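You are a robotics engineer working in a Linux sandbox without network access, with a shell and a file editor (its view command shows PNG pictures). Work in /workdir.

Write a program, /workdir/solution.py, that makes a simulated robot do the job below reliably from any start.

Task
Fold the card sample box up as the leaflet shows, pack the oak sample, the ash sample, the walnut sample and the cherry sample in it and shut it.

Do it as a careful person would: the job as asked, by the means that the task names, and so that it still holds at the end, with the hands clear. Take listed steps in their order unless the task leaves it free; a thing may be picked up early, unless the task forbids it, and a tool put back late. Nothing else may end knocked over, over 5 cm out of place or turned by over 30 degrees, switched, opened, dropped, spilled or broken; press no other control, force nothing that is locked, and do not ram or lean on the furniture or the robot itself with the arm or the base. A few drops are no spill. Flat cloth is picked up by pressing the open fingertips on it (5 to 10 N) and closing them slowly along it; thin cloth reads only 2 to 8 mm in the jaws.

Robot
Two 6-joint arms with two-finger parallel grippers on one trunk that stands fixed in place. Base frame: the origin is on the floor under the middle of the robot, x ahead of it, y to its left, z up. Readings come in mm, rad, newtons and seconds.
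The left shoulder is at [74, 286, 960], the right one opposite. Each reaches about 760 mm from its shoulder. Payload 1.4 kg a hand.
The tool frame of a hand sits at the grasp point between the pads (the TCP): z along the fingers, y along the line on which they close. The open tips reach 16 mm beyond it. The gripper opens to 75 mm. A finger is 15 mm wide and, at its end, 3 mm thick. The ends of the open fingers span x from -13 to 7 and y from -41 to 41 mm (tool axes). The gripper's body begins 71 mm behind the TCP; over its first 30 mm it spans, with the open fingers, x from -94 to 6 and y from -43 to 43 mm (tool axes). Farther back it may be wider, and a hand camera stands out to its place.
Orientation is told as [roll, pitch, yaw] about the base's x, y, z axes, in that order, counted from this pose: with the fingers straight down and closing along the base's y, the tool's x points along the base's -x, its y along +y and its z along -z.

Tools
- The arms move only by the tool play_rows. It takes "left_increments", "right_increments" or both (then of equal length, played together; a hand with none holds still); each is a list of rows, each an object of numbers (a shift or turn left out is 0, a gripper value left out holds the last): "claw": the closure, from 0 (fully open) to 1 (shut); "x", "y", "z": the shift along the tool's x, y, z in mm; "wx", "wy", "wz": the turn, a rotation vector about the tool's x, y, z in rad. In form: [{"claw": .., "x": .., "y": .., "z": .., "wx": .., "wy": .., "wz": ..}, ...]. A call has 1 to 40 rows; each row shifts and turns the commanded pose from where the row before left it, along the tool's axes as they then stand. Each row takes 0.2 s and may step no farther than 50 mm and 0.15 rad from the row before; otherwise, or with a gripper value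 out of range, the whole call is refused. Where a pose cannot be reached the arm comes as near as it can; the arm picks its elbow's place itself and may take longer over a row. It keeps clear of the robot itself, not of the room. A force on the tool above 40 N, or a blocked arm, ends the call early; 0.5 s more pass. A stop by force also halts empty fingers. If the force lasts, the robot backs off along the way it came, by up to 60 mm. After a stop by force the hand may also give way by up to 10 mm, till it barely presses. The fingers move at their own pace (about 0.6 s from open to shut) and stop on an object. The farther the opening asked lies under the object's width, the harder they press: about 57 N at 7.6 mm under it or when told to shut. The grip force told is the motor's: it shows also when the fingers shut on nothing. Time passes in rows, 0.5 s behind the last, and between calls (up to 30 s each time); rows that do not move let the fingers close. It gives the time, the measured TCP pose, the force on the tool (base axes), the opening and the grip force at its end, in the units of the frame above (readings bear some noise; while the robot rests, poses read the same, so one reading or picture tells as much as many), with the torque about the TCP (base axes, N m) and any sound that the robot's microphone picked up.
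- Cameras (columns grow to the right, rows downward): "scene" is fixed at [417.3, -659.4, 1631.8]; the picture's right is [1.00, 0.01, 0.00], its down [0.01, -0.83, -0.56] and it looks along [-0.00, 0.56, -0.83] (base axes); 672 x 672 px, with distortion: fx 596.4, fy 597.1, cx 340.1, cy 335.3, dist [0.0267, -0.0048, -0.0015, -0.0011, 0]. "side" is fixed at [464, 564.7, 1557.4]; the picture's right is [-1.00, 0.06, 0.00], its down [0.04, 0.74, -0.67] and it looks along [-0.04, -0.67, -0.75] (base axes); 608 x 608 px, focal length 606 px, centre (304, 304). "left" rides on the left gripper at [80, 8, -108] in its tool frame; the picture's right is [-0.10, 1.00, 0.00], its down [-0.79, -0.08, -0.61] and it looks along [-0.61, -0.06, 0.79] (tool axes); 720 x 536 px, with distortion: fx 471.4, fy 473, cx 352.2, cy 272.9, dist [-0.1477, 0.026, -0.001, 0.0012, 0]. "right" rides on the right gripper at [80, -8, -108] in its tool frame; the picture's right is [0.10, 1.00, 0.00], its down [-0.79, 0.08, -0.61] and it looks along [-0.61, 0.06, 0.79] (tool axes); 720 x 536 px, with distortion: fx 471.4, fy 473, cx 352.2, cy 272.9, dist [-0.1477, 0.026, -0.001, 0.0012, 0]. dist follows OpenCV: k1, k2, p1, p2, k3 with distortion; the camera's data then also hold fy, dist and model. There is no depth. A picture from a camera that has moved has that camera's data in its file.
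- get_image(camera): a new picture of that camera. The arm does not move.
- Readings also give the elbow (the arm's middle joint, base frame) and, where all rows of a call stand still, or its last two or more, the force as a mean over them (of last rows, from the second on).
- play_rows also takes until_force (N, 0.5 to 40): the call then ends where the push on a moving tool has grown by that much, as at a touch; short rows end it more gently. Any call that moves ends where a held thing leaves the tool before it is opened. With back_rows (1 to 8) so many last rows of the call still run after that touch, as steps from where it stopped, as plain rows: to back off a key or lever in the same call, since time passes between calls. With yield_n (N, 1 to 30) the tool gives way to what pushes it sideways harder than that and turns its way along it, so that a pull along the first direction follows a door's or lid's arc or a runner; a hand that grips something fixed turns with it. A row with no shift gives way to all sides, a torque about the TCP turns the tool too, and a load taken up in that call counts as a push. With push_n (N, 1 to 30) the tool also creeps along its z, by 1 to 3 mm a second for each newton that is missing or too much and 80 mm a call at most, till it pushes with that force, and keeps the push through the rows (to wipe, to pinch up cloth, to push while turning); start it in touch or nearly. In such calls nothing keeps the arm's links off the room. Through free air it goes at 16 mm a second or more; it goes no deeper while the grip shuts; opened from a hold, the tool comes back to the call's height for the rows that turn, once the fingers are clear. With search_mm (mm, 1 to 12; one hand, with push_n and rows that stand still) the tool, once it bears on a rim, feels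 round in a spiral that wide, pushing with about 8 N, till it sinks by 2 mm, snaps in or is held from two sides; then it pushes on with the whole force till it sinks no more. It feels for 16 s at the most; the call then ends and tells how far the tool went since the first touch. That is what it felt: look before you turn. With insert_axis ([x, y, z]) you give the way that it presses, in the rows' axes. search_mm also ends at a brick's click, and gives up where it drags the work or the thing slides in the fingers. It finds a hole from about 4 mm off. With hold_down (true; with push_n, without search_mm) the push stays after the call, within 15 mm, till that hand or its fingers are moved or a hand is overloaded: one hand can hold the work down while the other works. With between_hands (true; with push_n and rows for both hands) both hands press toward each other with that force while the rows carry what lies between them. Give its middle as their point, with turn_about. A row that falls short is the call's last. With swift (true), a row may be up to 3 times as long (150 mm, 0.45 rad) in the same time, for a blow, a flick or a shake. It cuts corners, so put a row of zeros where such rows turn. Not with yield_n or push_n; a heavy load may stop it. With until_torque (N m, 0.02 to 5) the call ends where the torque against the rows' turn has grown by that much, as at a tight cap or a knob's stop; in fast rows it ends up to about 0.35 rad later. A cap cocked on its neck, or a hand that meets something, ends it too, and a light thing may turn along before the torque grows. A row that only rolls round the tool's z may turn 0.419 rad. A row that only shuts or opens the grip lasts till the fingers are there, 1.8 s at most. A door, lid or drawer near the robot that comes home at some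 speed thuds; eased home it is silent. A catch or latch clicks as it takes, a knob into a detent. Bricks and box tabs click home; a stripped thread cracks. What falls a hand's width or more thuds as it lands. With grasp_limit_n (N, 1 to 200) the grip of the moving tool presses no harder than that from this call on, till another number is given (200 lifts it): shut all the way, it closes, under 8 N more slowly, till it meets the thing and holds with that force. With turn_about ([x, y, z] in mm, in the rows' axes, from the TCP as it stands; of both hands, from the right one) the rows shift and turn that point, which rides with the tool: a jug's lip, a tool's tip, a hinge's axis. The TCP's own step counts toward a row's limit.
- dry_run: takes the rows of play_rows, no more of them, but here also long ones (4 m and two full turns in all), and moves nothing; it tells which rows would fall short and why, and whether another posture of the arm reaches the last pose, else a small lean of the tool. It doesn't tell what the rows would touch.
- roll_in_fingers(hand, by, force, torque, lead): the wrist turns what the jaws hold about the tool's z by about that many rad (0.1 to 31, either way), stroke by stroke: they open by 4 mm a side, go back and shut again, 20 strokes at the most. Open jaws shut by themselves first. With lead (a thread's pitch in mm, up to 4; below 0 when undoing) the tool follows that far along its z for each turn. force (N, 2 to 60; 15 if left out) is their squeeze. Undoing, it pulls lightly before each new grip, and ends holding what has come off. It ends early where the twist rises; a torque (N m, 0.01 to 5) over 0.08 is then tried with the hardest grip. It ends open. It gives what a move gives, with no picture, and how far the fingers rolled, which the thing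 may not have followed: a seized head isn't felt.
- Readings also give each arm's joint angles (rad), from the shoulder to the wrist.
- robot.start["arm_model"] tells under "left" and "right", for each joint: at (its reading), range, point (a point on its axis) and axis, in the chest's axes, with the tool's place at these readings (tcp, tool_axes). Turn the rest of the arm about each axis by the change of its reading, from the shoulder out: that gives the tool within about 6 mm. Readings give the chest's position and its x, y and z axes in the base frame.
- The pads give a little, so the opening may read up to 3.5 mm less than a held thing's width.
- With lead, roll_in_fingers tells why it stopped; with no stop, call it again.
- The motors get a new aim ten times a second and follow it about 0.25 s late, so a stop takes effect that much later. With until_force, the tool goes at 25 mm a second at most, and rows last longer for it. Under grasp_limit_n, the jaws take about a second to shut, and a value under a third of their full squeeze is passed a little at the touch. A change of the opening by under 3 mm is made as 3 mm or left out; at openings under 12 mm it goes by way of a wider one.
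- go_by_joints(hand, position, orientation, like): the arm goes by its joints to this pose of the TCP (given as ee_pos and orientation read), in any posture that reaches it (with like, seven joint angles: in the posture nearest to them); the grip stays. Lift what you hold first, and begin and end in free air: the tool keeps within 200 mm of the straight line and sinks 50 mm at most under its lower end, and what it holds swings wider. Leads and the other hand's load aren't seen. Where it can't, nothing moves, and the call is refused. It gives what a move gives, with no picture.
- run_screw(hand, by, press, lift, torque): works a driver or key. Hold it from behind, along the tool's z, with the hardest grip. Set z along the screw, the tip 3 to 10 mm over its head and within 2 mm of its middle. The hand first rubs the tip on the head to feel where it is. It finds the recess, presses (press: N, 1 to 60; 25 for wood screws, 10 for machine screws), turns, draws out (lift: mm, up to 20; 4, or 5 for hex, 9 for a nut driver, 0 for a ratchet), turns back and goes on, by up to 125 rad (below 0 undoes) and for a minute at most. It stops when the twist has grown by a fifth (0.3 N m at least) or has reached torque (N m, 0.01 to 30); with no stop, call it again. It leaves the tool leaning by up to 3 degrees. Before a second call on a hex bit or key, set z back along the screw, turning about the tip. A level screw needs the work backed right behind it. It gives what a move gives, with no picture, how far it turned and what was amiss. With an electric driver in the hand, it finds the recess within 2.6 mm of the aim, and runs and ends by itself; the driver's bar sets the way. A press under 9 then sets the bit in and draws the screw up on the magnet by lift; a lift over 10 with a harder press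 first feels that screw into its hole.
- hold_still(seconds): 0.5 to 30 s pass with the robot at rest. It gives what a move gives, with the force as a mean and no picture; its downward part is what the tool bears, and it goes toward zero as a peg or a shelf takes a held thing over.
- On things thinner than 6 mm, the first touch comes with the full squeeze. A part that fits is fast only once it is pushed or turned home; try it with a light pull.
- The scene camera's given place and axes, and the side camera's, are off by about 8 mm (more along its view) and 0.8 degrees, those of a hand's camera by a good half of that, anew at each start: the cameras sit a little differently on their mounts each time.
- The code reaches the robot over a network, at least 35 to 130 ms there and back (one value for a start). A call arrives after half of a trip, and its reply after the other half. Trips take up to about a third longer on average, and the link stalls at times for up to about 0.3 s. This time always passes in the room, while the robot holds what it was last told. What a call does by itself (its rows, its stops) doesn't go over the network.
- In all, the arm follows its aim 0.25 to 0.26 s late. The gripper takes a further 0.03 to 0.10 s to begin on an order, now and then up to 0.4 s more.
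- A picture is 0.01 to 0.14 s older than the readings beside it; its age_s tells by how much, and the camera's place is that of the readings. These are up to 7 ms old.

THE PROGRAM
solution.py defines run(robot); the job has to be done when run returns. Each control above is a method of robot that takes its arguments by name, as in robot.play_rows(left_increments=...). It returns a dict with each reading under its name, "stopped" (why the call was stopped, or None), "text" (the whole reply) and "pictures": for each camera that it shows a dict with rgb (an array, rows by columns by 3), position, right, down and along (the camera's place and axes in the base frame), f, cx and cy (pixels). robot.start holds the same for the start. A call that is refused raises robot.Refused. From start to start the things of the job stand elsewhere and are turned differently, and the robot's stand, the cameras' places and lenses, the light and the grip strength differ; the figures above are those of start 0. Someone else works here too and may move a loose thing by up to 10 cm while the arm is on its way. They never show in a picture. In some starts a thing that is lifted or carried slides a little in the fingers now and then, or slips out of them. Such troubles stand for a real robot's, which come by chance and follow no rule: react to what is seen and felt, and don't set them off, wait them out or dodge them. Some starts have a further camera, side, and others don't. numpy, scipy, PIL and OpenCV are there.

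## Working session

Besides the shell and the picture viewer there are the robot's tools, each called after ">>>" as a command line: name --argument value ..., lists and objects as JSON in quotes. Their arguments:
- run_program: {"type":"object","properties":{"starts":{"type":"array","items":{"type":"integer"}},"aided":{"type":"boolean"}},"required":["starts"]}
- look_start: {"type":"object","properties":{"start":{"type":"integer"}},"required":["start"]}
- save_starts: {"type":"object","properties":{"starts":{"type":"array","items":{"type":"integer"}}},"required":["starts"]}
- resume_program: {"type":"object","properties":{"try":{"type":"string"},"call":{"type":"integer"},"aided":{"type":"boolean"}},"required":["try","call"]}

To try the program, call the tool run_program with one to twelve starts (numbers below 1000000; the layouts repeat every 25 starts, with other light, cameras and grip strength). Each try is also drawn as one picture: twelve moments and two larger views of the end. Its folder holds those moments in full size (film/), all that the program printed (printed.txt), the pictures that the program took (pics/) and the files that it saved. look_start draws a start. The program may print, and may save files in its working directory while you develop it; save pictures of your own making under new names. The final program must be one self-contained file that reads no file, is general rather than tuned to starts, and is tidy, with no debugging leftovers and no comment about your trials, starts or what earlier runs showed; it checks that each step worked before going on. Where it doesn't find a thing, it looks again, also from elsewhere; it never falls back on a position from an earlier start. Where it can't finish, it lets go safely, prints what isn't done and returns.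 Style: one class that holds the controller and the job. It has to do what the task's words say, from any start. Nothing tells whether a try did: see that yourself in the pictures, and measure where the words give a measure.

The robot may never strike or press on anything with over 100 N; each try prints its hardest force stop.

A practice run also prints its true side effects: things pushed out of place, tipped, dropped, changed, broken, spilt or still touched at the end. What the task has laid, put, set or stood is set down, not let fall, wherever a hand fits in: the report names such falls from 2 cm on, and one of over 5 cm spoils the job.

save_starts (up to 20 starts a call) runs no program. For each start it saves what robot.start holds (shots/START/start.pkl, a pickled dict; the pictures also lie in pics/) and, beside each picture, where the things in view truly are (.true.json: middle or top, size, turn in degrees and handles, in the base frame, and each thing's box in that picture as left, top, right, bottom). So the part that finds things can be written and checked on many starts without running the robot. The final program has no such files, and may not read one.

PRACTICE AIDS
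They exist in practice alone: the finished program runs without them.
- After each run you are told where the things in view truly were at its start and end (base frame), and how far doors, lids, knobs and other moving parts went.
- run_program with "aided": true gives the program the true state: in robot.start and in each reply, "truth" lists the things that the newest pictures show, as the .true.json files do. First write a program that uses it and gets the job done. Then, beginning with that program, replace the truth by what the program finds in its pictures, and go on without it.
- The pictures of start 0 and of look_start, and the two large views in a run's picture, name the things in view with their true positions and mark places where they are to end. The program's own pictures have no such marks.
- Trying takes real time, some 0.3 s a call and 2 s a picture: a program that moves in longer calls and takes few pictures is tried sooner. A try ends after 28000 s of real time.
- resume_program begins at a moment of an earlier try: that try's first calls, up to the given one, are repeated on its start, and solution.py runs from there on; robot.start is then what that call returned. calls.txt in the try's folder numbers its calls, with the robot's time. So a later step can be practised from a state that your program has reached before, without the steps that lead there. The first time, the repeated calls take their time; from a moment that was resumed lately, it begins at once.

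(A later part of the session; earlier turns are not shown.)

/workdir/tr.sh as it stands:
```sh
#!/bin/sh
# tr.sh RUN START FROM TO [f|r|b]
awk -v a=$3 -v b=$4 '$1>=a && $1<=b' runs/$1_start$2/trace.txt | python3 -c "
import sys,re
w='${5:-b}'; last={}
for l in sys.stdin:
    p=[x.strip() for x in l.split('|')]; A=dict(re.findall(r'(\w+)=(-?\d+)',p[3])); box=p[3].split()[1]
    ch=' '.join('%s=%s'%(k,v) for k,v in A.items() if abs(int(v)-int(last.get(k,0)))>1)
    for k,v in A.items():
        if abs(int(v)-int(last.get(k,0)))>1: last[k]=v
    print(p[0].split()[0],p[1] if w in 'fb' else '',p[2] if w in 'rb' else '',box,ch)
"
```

```bash
cd /workdir && cat src/8_fold.py
```

```text
    # ------------------------------------------------------------------ sliding the box

    def toward_home(self, part):
        change = self.home - self.place
        return self.place + part * np.r_[change[:2], wrap(change[2])]

    def fingertip(self, hand, point, force=ZERO, free=()):
        """The shut fingers on a point of the base frame, leaning outward as far as the reach demands."""
        outward = (point - self.arms[hand].points[0]) * (1, 1, 0)
        lean = np.clip((size(outward) - 370) / 4.5, 0, 40)
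        return Way(tool_pose(point, unit(outward) * sin(lean) - UP * cos(lean), -outward), 0, force, TIP, free)

    def pin_point(self, hand, panel_points):
        """The first of these points that lies flat on the table and within reach, here and at the working place."""
        frames = panel_frames(self.angles)
        for name, u, v in panel_points:
            ends = [carry(self.box_frame(place), (u, v, CARD)) for place in (self.place, self.home)]
            if frames[name][2, 2] > cos(18 if name == 'lid' else 5) and all(
                    end[0] > self.table_edge + 25 and self.reaches(hand, self.fingertip(hand, end)) for end in ends):
                return np.array([u, v, CARD])
        raise RuntimeError(f'the {hand} hand cannot pin the box')

    def slide(self, attempt):
        """Pin the box near both ends with the fingertips and draw it toward its working place."""
        points = {self.front: self.pin_point(self.front, PINS[0]), self.rear: self.pin_point(self.rear, PINS[1])}
        force = min(11 + 2 * attempt, 17)

        def pin(hand, part, height=0, push=0, pull=0):
            start, point, end = (carry(self.box_frame(self.toward_home(share)), points[hand]) for share in (0, part, 1))
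            return self.fingertip(hand, point + height * UP, pull * unit(end - start) - push * UP, [UP] if push else [])

        for hand in points:
            self.travel(hand, pin(hand, 0, 70))
        self.move({hand: pin(hand, 0, 8) for hand in points})
        self.move({hand: pin(hand, 0, 0, 4) for hand in points}, pace=GENTLY)
        self.move({hand: pin(hand, 0, 0, force) for hand in points})
        for hand, point in points.items():
            point[:2] = carry(invert(self.box_frame()) @ self.true_pose(hand), TIP)[:2]
        self.servo({hand: [pin(hand, part, 0, force, 0.4 * force) for part in np.linspace(0, 1, 4)] for hand in points},
                   step=10, settle=5)
        self.move({hand: [pin(hand, 1, 0, force), pin(hand, 1), pin(hand, 1, 70)] for hand in points}, step=15)
        self.place = self.toward_home(1)

    def bring_home(self, tolerance=(12, 30, 6), flap=None):
        """Slide the box to its working place if it is off by more than this (x, y, heading), or the flap lies badly."""
        def there():
            return (abs(self.toward_home(1) - self.place) < tolerance).all() and (not flap or self.lies_well(flap))

        self.step('sliding the box to its working place', there, self.slide, self.look, tries=9)

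    def lies_well(self, flap):
        """Whether a flap's crease lies on the table, and its rim well on or well off it."""
        hinge, outward, length, _ = FLAPS[flap]
        crease, rim = carry(self.box_frame(), np.r_[hinge, 0] + np.outer((0, length), outward))[:, 0] - self.table_edge
        return crease > 12 and not -7 < rim < 13

    # ------------------------------------------------------------------ folding

    def hold(self, hand, stance, force):
        """Pin the box to the table with the shut fingers at (u, v, lean along u, lean along v, camera side)."""
        def pin(height, push=0):
            return self.stance(*stance[:2], CARD + height, *stance[2:],
                               gap=0, force=-push * UP, free=[UP] if push else [])

        self.travel(hand, pin(80))
        self.move({hand: pin(8)})
        self.move({hand: [pin(0, 3), pin(0, force)]}, pace=GENTLY)
        way = pin(0, force)
        way.pose[:3, 3] += carry(self.true_pose(hand), TIP) - tip_of(way)
        self.holder, self.held = hand, way
        self.arms[hand].way = way

    def let_go(self, hand):
        """Take the working hand away, and then the one that holds the box."""
        self.retire(hand)
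        self.move({self.holder: [raised(self.held), raised(self.held, 80)]})
        self.holder = None

    def push(self, hand, ways, **options):
        """Work along the way points while the holding hand leans against the push."""
        counter = [self.held._replace(force=self.held.force - 0.8 * way.force * (1, 1, 0)) for way in ways]
        self.servo({hand: ways, self.holder: counter}, blind=self.holder, **options)

    def pinch(self, hand, name, top=44):
        """Break a crease with one hand: one tip bears on the crease, the other pad lifts the edge."""
        hinge, outward, length, side = FLAPS[name]
        behind, wide = 2, length + 12

        def jaws(angle, gap=None, push=0, order=None, height=0, share=1):
            span = np.array([behind + length * cos(angle), length * sin(angle) - CARD])
            way = self.way(np.r_[hinge, CARD + height] - behind * outward, outward * span[1] - UP * span[0], side,
                           gap or size(span), -push * UP, -outward)
            return way._replace(gap=order, at=way.at * (1, share, 1))

        self.travel(hand, jaws(0, wide, 0, wide, 60))
        self.move({hand: jaws(0, wide, 0, wide, 14)}, grasp_limit_n=200)
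        self.servo({hand: jaws(0, wide, 0, wide, 8)}, settle=2)
        self.move({hand: [jaws(0, wide, 1, height=-2, share=0), jaws(0, wide, 8, share=0)]}, pace=GENTLY)
        self.move({hand: jaws(0, wide, 25, share=0.65)}, pace=8)
        self.move({hand: [jaws(0, None, 25, 0, share=0.65)] * 6}, grasp_limit_n=19)
        for angle in np.linspace(0, top, top // 6 + 1)[1:]:
            self.move({hand: jaws(angle, None, 25)}, turn=0.03)
            if self.read_gap(hand) < length - 9:
                break
        self.move({hand: [jaws(angle, None, 25, wide)] + [jaws(angle, wide, 25, wide)] * 2
                   + [jaws(angle, wide, 0, wide), jaws(angle, wide, 0, wide, 30), jaws(0, wide, 0, wide, 90)]})

    def fold(self, hand, name, along, top, tilt=0, last_force=8):
        """Take a raised edge on the outer pad of the open jaws and push it over to the angle `top`."""
        hinge, outward, length, side = FLAPS[name]
        hinge, rest = np.r_[hinge, CARD / 2] + along * V, self.angles[name]

        def radial(angle):
            return outward * cos(angle) + UP * sin(angle)

        def overlap(angle):
            return length * np.interp(angle, [40, 75, 130, 165], [0.24, 0.36, 0.34, 0.24])

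        def pad(point, angle, force=ZERO, free=()):
            lean, down = np.interp(angle, [20, 90], [tilt / 3, tilt]), radial(-95.5)
            return self.way(np.r_[point[:2], max(point[2], 3)], down * cos(lean) - side * sin(lean),
                            side * cos(lean) + down * sin(lean), 75, force, outward, free)

        def on_edge(angle, clearance=0):
            return hinge + length * radial(angle) - 1.5 * radial(angle + 90) - overlap(angle) * UP + clearance * outward

        def on_face(angle, clearance):
            return hinge + (length - overlap(angle)) * radial(angle) - clearance * radial(angle + 90)

        def pushing(angle):
            strain = np.clip((angle - rest) / rest, 0, 1) if rest > 30 else 1
            if angle < 83:
                lift, inward = np.interp(angle, [20, 45], [1.5, 0]), np.interp(angle, [45, 70], [6, 3.5])
                force = lift * UP - inward * outward
                return pad(on_edge(angle), angle, strain * force, [outward] if angle < 55 else [])
            force = np.interp(angle, [135, 150], [4, last_force]) * radial(angle + 90)
            return pad(on_face(angle, np.interp(angle, [100, 170], [1.5, 2])), angle, strain * force)

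        start = np.clip(rest - 4, 16, 80)
        outside = pad(on_edge(start, 16), start)
        self.travel(hand, raised(outside, 40))
        self.move({hand: raised(outside, 6)}, pace=SLOWLY)
        self.servo({hand: pad(on_edge(start, 8), start)})
        self.push(hand, [pushing(angle) for angle in np.linspace(start, top, int((top - start) / 8) + 1)], step=9)
        back = [pad(on_face(angle, 4), 90) for angle in np.linspace(top - 20, min(105, 0.57 * top + 12), 3)]
        clear = pad(hinge + outward * (22 + max(0, length * cos(top / 2) - 10)) + UP * (length - 6), 90)
        self.move({hand: back + [clear, raised(clear, 25)]})
        self.let_go(hand)

    def touch(self, name, angles, point, lean, force=0, clearance=0):
        """The shut fingers against the outer face of a panel, their tip at this point of it."""
        panel = panel_frames(angles)[name]
        way = self.stance(*carry(panel, (*point, 0)), *lean, gap=0, force=force * panel[:3, 2])
        panel = self.box_frame() @ panel
        edges = carry(invert(panel) @ way.pose, FINGER_EDGES)
        outline = np.float32(PANELS[name].outline)
        facing = [cv2.pointPolygonTest(outline, (float(u), float(v)), True) > -1 for u, v, _ in edges]
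        way.pose[:3, 3] -= (edges[facing, 2].max() + clearance) * panel[:3, 2]
        return at_least(way, TABLE + 4)._replace(force=way.force)

    def come_down(self, hand, way):
        """Lower the fingers beside a standing wall."""
        self.travel(hand, raised(way, 65))
        self.move({hand: raised(way, 8)}, pace=SLOWLY)
        self.servo({hand: way}, step=13, settle=0)

    def fold_side(self, sign, top):
        self.hold(self.rear, (-42, 20, 0.12, -0.92, 135) if sign > 0 else (20, 55, 0.29, -0.7, 198), 19)
        self.fold(self.front, SIDES[sign] + ' side', 0 if sign > 0 else -6, top, -29 * sign)

    def hold_for_ears(self, end):
        """Hold the base from the other end; give the hand that works at this one."""
        if end == 'back':
            self.hold(self.front, (-10, -46, 0.16, 0.43, 226), 12)
            return self.rear
        self.hold(self.rear, (4, 42, 0.11, -0.45, 172), 12)
        return self.front

    def fold_ear(self, sign, end, top):
        side, ear = f'{SIDES[sign]} side', f'{SIDES[sign]} {end} ear'
        point, start = (119 * sign, 113 if end == 'back' else -113), min(self.angles[ear], 75)

        def finger(angle, force=0, clearance=0):
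            angles = {side: np.interp(angle, [110, 150], [self.angles[side], min(self.angles[side], 79)]), ear: angle}
            lean = EAR_LEANS[ear] + np.array([0, 0, np.interp(angle, [40, 100], [EAR_TWISTS.get(ear, 0), 0])])
            return self.touch(ear, angles, point, lean, force, clearance)

        hand = self.hold_for_ears(end)
        self.come_down(hand, finger(start - 8, 0, 15))
        self.servo({hand: finger(start - 8, 0, 4)}, step=12, settle=2)
        angles = np.linspace(start + 5, top, int((top - start) / 14) + 1)
        self.push(hand, [finger(angle, min(1, (angle - start) / 30)) for angle in angles], step=12)
        last = finger(65, 0, 4)
        self.move({hand: [finger(angle, 0, 2) for angle in np.linspace(top - 20, 70, 4)] + [last, raised(last, 55)]})
        self.let_go(hand)

    def right_side(self, sign, top):
        """Push a side that the ears have tilted outward upright again."""
        side, start = SIDES[sign] + ' side', self.angles[SIDES[sign] + ' side']

        def finger(angle, force=0, clearance=0):
            lean = EAR_LEANS[SIDES[sign] + ' front ear']
            return self.touch(side, {side: angle}, (127 * sign, -45), lean, force, clearance)

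        hand = self.hold_for_ears('front')
        self.come_down(hand, finger(start - 8, 0, 16))
        self.servo({hand: finger(start - 8)}, step=9, settle=0)
        self.push(hand, [finger(start), finger(top, 2)])
        self.move({hand: [finger(75), raised(finger(75), 55)]})
        self.let_go(hand)

    def rolled(self):
        return sum(self.angles[name] for name in ROLL)

    def roll_angles(self, total, totals, walls):
        """How a total bend is shared by the front wall, its top and the inner wall."""
        wall = np.interp(total, totals, walls)
        top = max(self.angles['wall top'], np.interp(total, [22, 56, 160, 210, 240], [0, 7, 9, 16, 22]))
        return dict(zip(ROLL, (wall, top, total - wall - top)))

    def raise_front(self):
        """Get under the inner wall's edge and carry it up and over; the front wall rises behind it."""
        def finger(total, force=0):
            angles = self.roll_angles(total, [22, 65, 108, 155, 180], [0, 22, 58, 87, 91])
            lean = np.interp(total, [60, 110, 180, 210], [0.84, 0.58, 0.5, 0.3])
            return self.touch('inner wall', angles, (0, -165), (0, lean, 180), force)

        hand = self.front
        _, v, z = carry(panel_frames(self.angles)['inner wall'], (0, -177.4, 0))
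        outside, under = (self.stance(0, v + shift, max(4, z - 14), 0, 0.84, 180, gap=0) for shift in (-10, 3))
        self.hold(self.rear, (-10, 50, 0.11, -0.6, 172), 14)
        self.travel(hand, raised(outside, 70))
        self.move({hand: raised(outside, 12)}, grasp_limit_n=200)
        self.servo({hand: outside})
        totals = [total for total in range(45, 211, 15) if total > self.rolled()]
        self.push(hand, [under] + [finger(total, np.interp(total, [100, 190], [1.5, 4])) for total in totals],
                  step=12, settle=1, limit=4)
        self.move({hand: [finger(total) for total in (210, 180, 150)] + [raised(finger(150), 50)]})
        self.let_go(hand)

    def push_front(self):
        """Push the front wall up by its own face, where the inner wall has bent instead of lifting it."""
        hand, start = self.front, self.angles['front wall'] - 4

        def finger(angle, force=0):
            return self.touch('front wall', {'front wall': angle}, (0, -116), (0, 0.84, 180), force)

        self.hold(self.rear, (-10, 50, 0.11, -0.6, 172), 14)
        self.come_down(hand, self.shifted(finger(start), -35, 0))
        self.push(hand, [finger(start)] + [finger(angle, 2) for angle in np.linspace(start + 8, 91, 8)],
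                  step=10, limit=5)
        self.move({hand: [finger(angle) for angle in (75, 60, 45)]
                   + [self.shifted(finger(45), -25, height) for height in (0, 80)]})
        self.let_go(hand)

    def lock_front(self):
        """Roll the inner wall in with the jaws astride, lay the palm on the fold, and work them until the tabs drop."""
        hand, u, start, wall = self.front, -68, min(self.rolled(), 160), min(self.angles['front wall'], 80)

        def hooking(total, force=0):
            panels = panel_frames(self.roll_angles(total, [start - 14, start, 180, 210], [wall - 13, wall, 86, 89]))
            lean, inner = np.interp(total, [180, 210, 240], [30, 17, 3]), panels['inner wall']
            span = carry(inner, (u, -163, 0)) - carry(panels['front wall'], (u, -100, -1))
            normal = panels['front wall'][:3, 2]
            gap = np.clip(span @ normal / ((V * cos(lean) + UP * sin(lean)) @ normal), 12, 69)
            return self.way(carry(inner, (u, -162, 0)), V * sin(lean) - UP * cos(lean), -U,
                            gap + np.interp(total, [150, 180], [6, 0]), force * inner[:3, 2], V)

        def palm(tilt, v, z, gap, push=0):
            way = self.way((u, v, z), -UP * cos(tilt) - U * sin(tilt), gap=gap)
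            return Way(way.pose, gap, -push * UP, PALM, [UP]) if push else way

        def work(gap, push):
            self.move({hand: [palm(29, -73.2 + (gap - 9) / 3.5, 24 if push else 30, gap, push)] * 4})

        if self.angles['front wall'] < 68:
            self.clicks = 0
        self.hold(self.rear, (-10, 50, 0.11, -0.6, 172), 14)
        self.travel(hand, raised(hooking(start - 14), 40))
        self.move({hand: hooking(start - 14)}, grasp_limit_n=200)
        totals = np.linspace(start - 4, 230, 11)
        self.push(hand, [hooking(total, np.interp(total, [130, 180], [1, 4])) for total in totals],
                  step=12, settle=0, limit=6)
        self.push(hand, [palm(12, -67, 30, 26), palm(22, -67, 28, 26), palm(29, -67, 26, 26)], limit=6)
        work(16, 0)
        for cycle in range(10):
            work(5, 24 if self.read_gap(hand) < 15.5 and cycle % 4 else 0)
            if self.clicks > 1:
                break
            work(13 + 2 * (cycle % 2), 24)
        work(3, 24)
        work(17, 28)
        self.move({hand: [palm(29, -73, 24, 40, 24)] * 3 + [palm(29, -73, 26, 40), palm(20, -73, 80, 40)]})
        self.let_go(hand)

    def fold_wing(self, sign, top):
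        self.hold(self.front, (-33, 147, 0.17, 0.4, 137) if sign > 0 else (45, 172, 0.35, 0.71, 189), 21)
        self.fold(self.rear, SIDES[sign] + ' wing', 24, top, 29, 4.5)

    def fold_flap(self, top):
        self.hold(self.front, (0, 143, 0.25, 0.62, 180), 17)
        self.fold(self.rear, 'flap', 0, top)

    def lid_turn(self):
        """How far the lid is turned from lying flat on the table."""
        return self.angles['back wall'] + self.angles['lid']

    def break_back(self, attempt):
        """Take the flap in the jaws and swing the lid up, pulled straight, so that the back wall's crease gives."""
        hand, start, top = self.rear, self.angles['back wall'], min(60 + 4 * attempt, 72)
        bent, wide = max(self.angles['flap'] + 3, 45), np.interp(self.angles['flap'], [18, 42], [50, 26])
        grip = max(13, ((wide / 2 + 2.3) * cos(bent) + 1) / sin(bent))

        def jaws(angle, gap=None, force=0, out=grip):
            lid, flap = (np.interp(angle, [start, 60], ends) for ends in ((self.angles['lid'], 0), (bent, 35)))
            panel = panel_frames({'back wall': angle, 'lid': lid, 'flap': flap})['flap']
            radial = V * cos(angle) + UP * sin(angle)
            return self.way(carry(panel, (0, 267.6 + out, CARD / 2)), -panel[:3, 1], gap=gap,
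                            force=force * (6 * radial + np.cross(U, radial)), free=[radial] if force else [])

        self.hold(self.front, (0, 14, 0.1, 0.53, 180), 16)
        self.travel(hand, jaws(start, wide, 0, 85))
        self.move({hand: jaws(start, wide, 0, 50)})
        self.servo({hand: jaws(start, wide)}, step=13)
        self.move({hand: [jaws(start, 0)] * 4}, grasp_limit_n=14)
        angles = np.linspace(start + 6, top, 8)
        self.push(hand, [jaws(angle, None, min(1, 0.3 + (angle - start) / 25)) for angle in angles],
                  step=16, settle=0, limit=4)
        self.move({hand: [jaws(angle) for angle in (50, 40, 30, 20)] + [jaws(20, 30)] * 3 + [jaws(20, 30, 0, 70)]})
        self.let_go(hand)

    def lay_lid(self, _):
        """Press the lid, which has sprung half way back, down to the table, where its own folds can be made."""
        hand, start = self.rear, self.angles['back wall'] + 5

        def finger(angle, force=0):
            point = carry(panel_frames({'back wall': angle, 'lid': self.angles['lid']})['lid'], (0, 215, CARD))
            return self.way(point, -UP - 0.2 * V, gap=0, force=-force * UP, free=[UP] if force else [])

        self.hold(self.front, (0, 14, 0.1, 0.53, 180), 14)
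        self.travel(hand, raised(finger(start), 60))
        self.move({hand: [finger(angle) for angle in np.linspace(start, 3, 6)]}, pace=SLOWLY)
        self.move({hand: [finger(0, 2)] + [finger(0, 6)] * 4}, pace=GENTLY)
        self.move({hand: [finger(0), raised(finger(0), 90)]})
        self.let_go(hand)

    def raise_back(self, attempt):
        """Push the lid up from under the flap's fold until the back wall stands, and ease it back."""
        hand, start, top = self.rear, max(6, self.angles['back wall'] - 4), min(91 + 3 * attempt, 100)
        clear = max(25, 10 + 60 * cos(self.lid_turn() + self.angles['flap']))

        def finger(angle, force=0):
            lean = np.interp(angle, [20, 60], [45, 35])
            fold = carry(panel_frames({'back wall': angle, 'lid': self.angles['lid']})['lid'], (0, 268.5, 0))
            return self.finger_back(fold, -lean, 15, force * (UP * sin(lean) - V * cos(lean)), -1)

        self.hold(self.front, (0, 14, 0.1, 0.53, 180), 14)
        self.travel(hand, self.shifted(finger(start), clear + 10, 110))
        self.move({hand: self.shifted(finger(start), clear, 12)}, grasp_limit_n=200)
        self.servo({hand: self.shifted(finger(start), 8, 0)}, step=13)
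        self.push(hand, [finger(angle, 0.8) for angle in np.linspace(start, top, 11)], step=18, settle=0, limit=4)
        last = finger(30)
        self.move({hand: [finger(angle) for angle in range(80, 29, -10)]
                   + [self.shifted(last, 25, 0), self.shifted(last, 35, 90)]})
        self.let_go(hand)

    # ------------------------------------------------------------------ shutting

    def finger_back(self, point, lean, depth, force=ZERO, facing=1):
        """The shut fingers leaning along v, their back (toward the lid or away) on this point, `depth` from the tip."""
        way = self.way(point, V * sin(lean) - UP * cos(lean), gap=0, force=force)
        at = TIP + (0, facing * np.sign(way.pose[:3, 1] @ heading(self.place[2])) * thickness(depth), -depth)
        return way._replace(pose=way.pose @ frame(origin=TIP - at), at=at)

    def on_lid(self, total, force=0, forward=0):
        """The open jaws behind the lid: one finger's back pushes it, the other keeps the back wall from leaning out."""
        wall = min(90, total - self.angles['lid'])
        lean = np.interp(total - wall, [0, 68, 90], [35, 32, 26])
        reach = np.interp(total, [30, 60, 90, 120, 135, 158, 180], [128, 118, 105, 86, 70, 58, 60])
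        if self.angles['lid'] > 20:
            reach = np.interp(wall, [80, 90], [22, reach])
        lid = self.posed(self.place, {'back wall': wall, 'lid': total - wall})['lid']
        pose, toward_lid = self.way(ZERO, -V * sin(lean) - UP * cos(lean)).pose, heading(self.place[2])
        depths, gap = np.arange(64.0), np.interp(total, [154, 158, 170, 180], [75, 69, 69, 75])
        back = TIP - np.outer(depths, UP) - np.outer(gap / 2 + thickness(depths), V) * np.sign(pose[:3, 1] @ toward_lid)
        pose[:3, 3] += carry(lid, (0, 124.5 + reach, 0)) - carry(pose, back[0])
        local = carry(invert(lid) @ pose, back)
        contact = np.argmax(np.where(local[:, 1] < 268.5, local[:, 2], -99))
        pose[:3, 3] -= local[contact, 2] * lid[:3, 2]
        return Way(pose, gap, force * lid[:3, 2] - forward * toward_lid, back[contact])

    def shut(self, _):
        """Lower the lid against a stop, bend the flap in by its edge, guide it past the front wall and press."""
        front, rear, start = self.front, self.rear, self.lid_turn() - 5

        def stop(v, z):
            return self.way((0, v, z), (0, 1, -1), gap=0)

        def on_flap(angle, force=0, clearance=0):
            edge = carry(panel_frames({'back wall': 90, 'lid': 68, 'flap': angle})['flap'], (0, 308.3, 0))
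            return self.finger_back(edge - clearance * V, np.interp(angle, [70, 110], [6, 24]), 11,
                                    force * (V - UP * np.interp(angle, [50, 90], [0.35, 0])))

        def lid_lag():
            way = self.arms[rear].way
            return (carry(self.true_pose(rear), way.at) - carry(way.pose, way.at))[2]

        self.travel(front, stop(-101, 90))
        self.move({front: stop(-86, 30)}, grasp_limit_n=200)
        self.servo({front: stop(-80, 30)})
        self.travel(rear, self.shifted(self.on_lid(start), 90, 80))
        self.move({rear: [self.shifted(self.on_lid(start), distance, 0) for distance in (70, 15)]}, grasp_limit_n=200)
        self.servo({rear: [self.on_lid(total, 1) for total in (*np.linspace(start, 154, 10), 158)]},
                   step=16, settle=1, limit=4)
        if lid_lag() > 18:
            raise RuntimeError('the lid does not come down')
        self.move({front: [stop(-125, 35), on_flap(50, 0, 30), on_flap(50, 0, 12)]})
        self.servo({front: on_flap(50, 0, 7)})
        bends = [(50, 1), (60, 2), (72, 2.5), (85, 3), (100, 3), (112, 3)]
        self.servo({front: [on_flap(*bend) for bend in bends],
                    rear: [self.on_lid(158, 1.5, force) for _, force in bends]}, step=5, settle=0, limit=4)
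        for v, z in ((-57, 51), (-51, 50), (-47, 54), (-47, 47)):
            self.servo({front: self.finger_back((0, v, z), 28, 0, 3 * V),
                        rear: [self.on_lid(total, force, 3) for total, force in ((162, 5), (166, 7), (170, 8))]},
                       step=3, settle=0, limit=4)
            if lid_lag() < 4:
                break
        self.move({front: [self.finger_back((0, v, z), 30, 0) for v, z in ((-70, 60), (-100, 75), (-160, 120))],
                   rear: self.on_lid(170, 5)})
        self.servo({rear: [self.on_lid(175, 7), self.on_lid(180, 10)]}, settle=0, limit=4)
        self.move({rear: [self.on_lid(180, 18)] * 2})
        self.move({rear: [self.shifted(self.on_lid(180), *shift) for shift in ((0, 0), (8, 10), (30, 90))]})
```

```bash
cd /workdir && cat src/9_job.py
```

```text
    # ------------------------------------------------------------------ the job

    def step(self, doing, done, act, check, tries=4):
        """Act and check, until the pictures show that it is done."""
        outer = self.doing
        for attempt in range(tries):
            if done():
                break
            try:
                self.doing = doing
                act(attempt)
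            except self.troubles as trouble:
                print(f'Stopped while {self.doing}: {trouble}')
                self.back_off()
            self.doing = doing
            check()
        if not done():
            raise RuntimeError(f'{tries} tries did not do it')
        self.doing = outer

    def bend(self, doing, hinges, goal, act, tries=4, flap=None):
        """A step of folding, with the box at its working place: these hinges must stay bent this far in all."""
        def fold(attempt):
            self.bring_home(flap=flap)
            act(attempt)

        self.step(doing, lambda: sum(self.angles[name] for name in hinges) >= goal, fold,
                  lambda: self.look(hinges), tries)

    def crease(self, name, goal=8):
        hand = self.front if FLAPS[name].hinge[1] < 0 else self.rear
        self.bend(f'creasing the {name}', [name], goal, lambda _: self.pinch(hand, name), 6, name)

    def fold_tray(self):
        self.crease('far side')
        for sign, side in SIDES.items():
            self.bend(f'folding the {side} side up', [side + ' side'], 78,
                      lambda attempt: self.fold_side(sign, 159 + 3 * attempt))
        for end, goal in (('back', 78), ('front', 80)):
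            for sign, side in SIDES.items():
                self.bend(f'folding the {side} {end} ear in', [f'{side} {end} ear'], goal,
                          lambda attempt: self.turn_ear_in(sign, end, attempt), 5)
        self.crease('inner wall', 20)
        self.right_sides()
        self.step('raising the front wall', lambda: self.angles['front wall'] > 40 and self.rolled() > 92,
                  self.stand_front_wall, lambda: self.look(ROLL), tries=6)
        self.step('rolling the inner wall in', lambda: self.locked, self.close_front, self.check_front, tries=5)

    def turn_ear_in(self, sign, end, attempt):
        """An ear that has jammed may leave its side leaning so far out that the fingers cannot get behind it."""
        if self.angles[SIDES[sign] + ' side'] < 62:
            self.set_upright(sign)
        self.fold_ear(sign, end, min(161 + 4 * attempt, 173))

    def stand_front_wall(self, _):
        self.bring_home()
        wall = self.angles['front wall']
        (self.push_front if 14 < wall < 44 and self.rolled() - wall > 45 else self.raise_front)()

    def close_front(self, _):
        self.bring_home()
        self.right_sides()
        self.lock_front()

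    def check_front(self):
        """The front is locked if both tabs have clicked and the wall stays up with the inner wall rolled in."""
        self.look(ROLL)
        if self.clicks > 1 and self.angles['front wall'] >= 68 and self.rolled() > 190:
            self.locked = LOCKED
            self.angles.update(LOCKED)

    def stand_back_wall(self, attempt):
        if self.lid_turn() < 18:
            self.crease('flap', 20)
            self.bring_home()
        creased = self.angles['back wall'] > max(10, self.angles['lid']) or (attempt % 2 and self.lid_turn() > 8)
        (self.raise_back if creased else self.break_back)(attempt)

    def set_upright(self, sign):
        self.bend(f'setting the {SIDES[sign]} side upright', [SIDES[sign] + ' side'], 79,
                  lambda attempt: self.right_side(sign, 96 + 3 * attempt))

    def right_sides(self):
        for sign in SIDES:
            self.set_upright(sign)

    def fold_back_wall(self):
        self.step('raising the back wall', lambda: self.angles['back wall'] > 24, self.stand_back_wall,
                  lambda: self.look(BACK), tries=7)

    def fold_lid(self):
        """Fold the back wall, then the lid's wings and flap against the table, and stand the lid up again."""
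        self.crease('far wing', 9)
        self.fold_back_wall()
        self.step('laying the lid down', lambda: self.lid_turn() < 18, self.lay_lid, lambda: self.look(BACK))
        for sign, side in SIDES.items():
            self.bend(f'folding the {side} wing', [side + ' wing'], 89,
                      lambda attempt: self.fold_wing(sign, min(167 + 2 * attempt, 173)), 6)
        self.bend('folding the flap', ['flap'], 48, lambda attempt: self.fold_flap(110 + 8 * attempt))
        self.fold_back_wall()

    def clear_table(self):
        self.doing = 'looking for the samples'
        self.find_samples(WOODS)
        for wood in WOODS:
            self.make_room(wood)

    def work(self):
        self.survey()
        self.clear_table()
        self.bring_home((10, 15, 4))
        self.doing = 'measuring the blank at its working place'
        self.sight_blank(9, 0)
        self.clear_table()
        self.crease('near side')
        self.crease('near wing', 9)
        self.home = self.bench
        self.fold_tray()
        self.fold_lid()
        hands = {wood: self.hand_for(wood) for wood in WOODS}
        for hand in (self.front, self.rear):
            for wood, u in zip((wood for wood in WOODS if hands[wood] == hand), (38, -38)):
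                self.pack(hand, wood, u)
        self.step('shutting the box', lambda: self.lid_turn() > 176, self.shut, lambda: self.look(BACK))

    def finish(self):
        """Do the job; where it cannot be done, let go and say so."""
        try:
            self.work()
        except self.troubles as trouble:
            print(f'Not finished: gave up while {self.doing} ({trouble}); this and the later steps are not done.')
            try:
                self.back_off()
            except self.troubles as further:
                print(f'The hands could not be lifted clear: {further}')
        else:
            print('The box is folded, packed and shut.')


def run(robot):
    BoxPacker(robot).finish()
```

```bash
cd /workdir && ./tr.sh 092 623 1026 1069 r; echo; ./tr.sh 092 623 985 1025 r
```

```text
1026  p[-40,279,180] e[-3,2,1] F[0,0,-1] w[0,0,0] g75/0 [0,-1,0] wt=88 bw=6 flap=29 fs=89 fbe=89 Fw=101 ns=89 nbe=80 Nw=17
1027  p[-40,279,180] e[-3,2,1] F[0,0,-1] w[0,0,0] g75/0 [0,-1,0] iw=91
1028  p[-40,279,180] e[-3,2,1] F[0,0,-1] w[0,0,0] g75/0 [0,-1,0] 
1029  p[-40,279,180] e[-3,2,1] F[0,0,0] w[0,0,0] g75/0 [0,-1,0] 
1030  p[-142,235,43] e[0,2,1] F[1,-1,-6] w[0,0,0] g75/0 [0,-1,0] 
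1031  p[-142,235,9] e[-1,2,1] F[1,-1,-8] w[0,0,0] g75/0 [0,-1,0] 
1032  p[-138,235,6] e[-5,4,3] F[1,-1,-3] w[0,0,0] g74/0 [0,-1,0] 
1033  p[-134,235,3] e[-9,6,7] F[3,-2,-12] w[1,-1,-3] g74/0 [0,-1,0] 
1034  p[-134,235,3] e[-9,8,7] F[6,-4,-22] w[2,-2,-10] g74/0 [0,-1,0] 
1035  p[-134,235,3] e[-9,8,7] F[6,-4,-23] w[2,-2,-10] g74/0 [0,-1,0] 
1036  p[-134,235,3] e[-9,8,7] F[6,-4,-25] w[2,-2,-10] g74/0 [0,-1,0] 
1037  p[-130,235,3] e[-13,12,7] F[9,-4,-20] w[5,-2,-9] g74/0 [0,-1,0] 
1038  p[-126,235,3] e[-5,7,6] F[9,-4,-18] w[6,-2,-8] g74/0 [0,-1,0] 
1039  p[-124,235,7] e[5,0,0] F[7,-3,-11] w[6,-2,-9] g75/1 [0,-1,0] 
1040  p[-121,235,12] e[3,-1,-5] F[6,-2,-6] w[6,-2,-9] g75/2 [0,-1,0] Nw=20
1041  p[-118,235,17] e[4,-2,-1] F[6,-2,-4] w[6,-1,-5] g75/2 [0,-1,0] Nw=33
1042  p[-114,235,20] e[3,-2,0] F[6,-1,-4] w[6,-1,-4] g75/2 [0,-1,0] Nw=41
1043  p[-110,235,23] e[0,-3,-1] F[5,0,-2] w[5,0,-4] g75/2 [0,-1,0] Nw=45
1044  p[-104,235,24] e[-3,-3,-1] F[4,1,0] w[4,0,-2] g75/2 [0,-1,0] Nw=48
1045  p[-99,235,25] e[-7,-2,0] F[4,2,2] w[3,1,-1] g75/2 [0,-1,0] Nw=51
1046  p[-92,235,27] e[-10,-1,0] F[6,2,-1] w[4,1,-1] g75/2 [0,-1,0] Nw=60
1047  p[-88,235,27] e[2,1,0] F[6,0,-5] w[5,1,-3] g75/2 [0,-1,0] Nw=83
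1048  p[-84,235,27] e[-1,2,-2] F[5,1,-2] w[5,1,-3] g75/2 [0,-1,0] 
1049  p[-80,235,27] e[-5,2,-3] F[5,1,-2] w[5,1,-3] g75/2 [0,-1,0] Nw=85
1050  p[-77,235,26] e[-8,3,-2] F[6,1,-3] w[5,1,-3] g75/2 [0,-1,0] 
1051  p[-73,235,24] e[-12,4,-3] F[7,0,-5] w[5,1,-4] g75/2 [0,-1,0] Nw=87
1052  p[-70,235,22] e[-15,5,-4] F[8,-1,-5] w[6,0,-5] g75/2 [0,-1,0] 
1053  p[-66,235,20] e[-19,6,-5] F[9,-1,-6] w[6,0,-6] g75/2 [0,-1,0] 
1054  p[-63,235,17] e[-23,7,-7] F[10,-1,-5] w[7,-1,-7] g75/2 [0,-1,0] 
1055  p[-60,235,14] e[-27,8,-5] F[11,-2,-6] w[8,-1,-7] g75/2 [0,-1,0] 
1056  p[-58,235,10] e[-30,9,-1] F[13,-4,-10] w[9,-2,-10] g75/1 [0,-1,0] Nw=89
1057  p[-58,235,10] e[-29,8,-1] F[12,-4,-11] w[8,-3,-11] g75/2 [0,-1,0] 
1058  p[-58,235,10] e[-28,7,-1] F[11,-4,-12] w[7,-3,-12] g75/2 [0,-1,0] 
1059  p[-58,235,10] e[-28,7,-1] F[11,-4,-13] w[7,-3,-12] g75/2 [0,-1,0] 
1060  p[-109,235,60] e[-3,2,1] F[0,1,2] w[0,0,0] g75/0 [0,-1,0] Nw=51
1061  p[-40,279,180] e[-1,2,-1] F[0,0,0] w[0,0,0] g75/0 [0,-1,0] 
1062  p[-40,279,180] e[-1,2,-1] F[0,1,0] w[0,0,0] g75/0 [0,-1,0] 
1063  p[-40,279,180] e[0,2,-1] F[0,0,0] w[0,0,0] g75/0 [0,-1,0] 
1064  p[-40,279,180] e[0,2,-1] F[0,0,0] w[0,0,0] g75/0 [-1,-1,1] fw=89 nfe=90
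1065  p[-40,279,180] e[0,2,-1] F[0,0,0] w[0,0,0] g75/0 [-1,-1,1] 

985  p[-46,280,180] e[-1,1,-1] F[1,0,-3] w[0,0,0] g75/0 [0,-2,0] iw=91 bw=4 flap=29 fs=89 fbe=89 Fw=16 ns=89 nbe=80 Nw=18
986  p[142,235,43] e[1,0,2] F[2,0,-6] w[0,0,0] g75/0 [0,-2,0] 
987  p[142,235,9] e[-1,-1,2] F[2,0,-5] w[0,0,0] g75/0 [0,-2,0] 
988  p[138,235,6] e[0,-1,2] F[0,0,-1] w[0,0,0] g75/0 [0,-2,0] 
989  p[134,235,3] e[4,-3,5] F[1,0,-3] w[0,0,0] g75/0 [0,-2,0] 
990  p[134,235,3] e[3,-3,4] F[1,0,-4] w[0,0,-1] g75/0 [0,-2,0] 
991  p[134,235,3] e[3,-1,3] F[1,1,-5] w[0,0,-1] g75/0 [0,-2,0] 
992  p[134,235,3] e[3,-2,3] F[1,1,-6] w[0,0,-2] g75/1 [0,-2,0] 
993  p[130,235,3] e[0,-3,4] F[-3,0,-2] w[-3,1,-1] g75/1 [0,-2,0] 
994  p[126,235,3] e[2,-5,4] F[-5,1,-4] w[-6,1,-2] g75/2 [0,-2,0] 
995  p[124,235,7] e[4,-3,-1] F[-6,1,-4] w[-6,1,-3] g75/2 [0,-2,0] 
996  p[121,235,12] e[7,-3,-3] F[-7,1,-2] w[-6,1,-3] g75/2 [0,-2,0] Fw=19
997  p[118,235,17] e[7,-2,-2] F[-7,2,-2] w[-6,2,-3] g75/2 [1,-1,1] Fw=29
998  p[114,235,20] e[7,1,-2] F[-6,2,-2] w[-6,2,-2] g75/2 [3,0,1] Fw=34
999  p[110,235,23] e[9,2,-2] F[-6,1,-1] w[-5,2,-2] g75/1 [3,0,2] Fw=38
1000  p[104,235,24] e[9,2,1] F[-5,1,-1] w[-5,2,0] g75/2 [3,1,2] Fw=48
1001  p[99,235,25] e[5,2,6] F[-5,1,-2] w[-6,2,0] g75/2 [3,1,2] Fw=64
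1002  p[92,235,27] e[-3,2,3] F[-5,1,-2] w[-6,1,0] g75/2 [3,1,2] Fw=87
1003  p[88,235,27] e[1,2,2] F[-5,0,-3] w[-5,1,-2] g75/2 [3,1,2] 
1004  p[84,235,27] e[4,-1,1] F[-5,0,-4] w[-5,1,-3] g75/2 [3,1,2] 
1005  p[80,235,27] e[7,-2,2] F[-6,0,-5] w[-5,1,-4] g75/2 [4,1,2] Fw=92
1006  p[77,235,26] e[7,-2,3] F[-5,0,-6] w[-6,1,-4] g75/2 [4,1,2] Fw=105
1007  p[73,235,24] e[2,-2,0] F[-6,1,-5] w[-6,1,-4] g75/2 [4,1,2] Fw=138
1008  p[70,235,22] e[-3,0,-3] F[-5,1,-5] w[-6,2,-4] g75/1 [4,1,2] Fw=163
1009  p[66,235,20] e[-16,5,-3] F[-3,1,-7] w[-6,2,-4] g75/1 [4,1,2] Fw=172
1010  p[63,235,17] e[-14,6,-1] F[-1,-1,-10] w[-4,1,-5] g75/1 [4,1,2] 
1011  p[60,235,14] e[-11,6,2] F[2,-2,-15] w[-2,0,-7] g75/0 [4,1,2] 
1012  p[58,235,10] e[-8,6,6] F[5,-5,-23] w[0,-1,-10] g74/0 [4,1,2] 
1013  p[58,235,10] e[-9,6,6] F[7,-6,-25] w[2,-2,-14] g74/0 [4,1,2] 
1014  p[58,235,10] e[-9,6,6] F[7,-6,-23] w[2,-2,-14] g74/0 [4,1,2] 
1015  p[58,235,10] e[-9,6,6] F[7,-7,-23] w[3,-3,-13] g74/0 [4,1,2] 
1016  p[109,235,60] e[-3,0,-3] F[0,0,1] w[0,0,0] g75/0 [4,1,2] Fw=101
1017  p[-46,280,180] e[-2,2,1] F[0,0,-1] w[0,0,0] g75/0 [4,1,2] 
1018  p[-46,280,180] e[-2,2,1] F[0,0,-1] w[0,0,0] g75/0 [4,1,2] 
1019  p[-46,280,180] e[-2,2,1] F[0,0,-1] w[0,0,0] g75/0 [4,1,2] wt=88 bw=6
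1020  p[-46,280,180] e[-3,2,1] F[0,0,-1] w[0,0,0] g75/0 [3,1,2] fw=89 ffe=90 nfe=90
1021  p[-46,280,180] e[-3,2,1] F[0,0,-1] w[0,0,0] g75/0 [3,1,2] 
```

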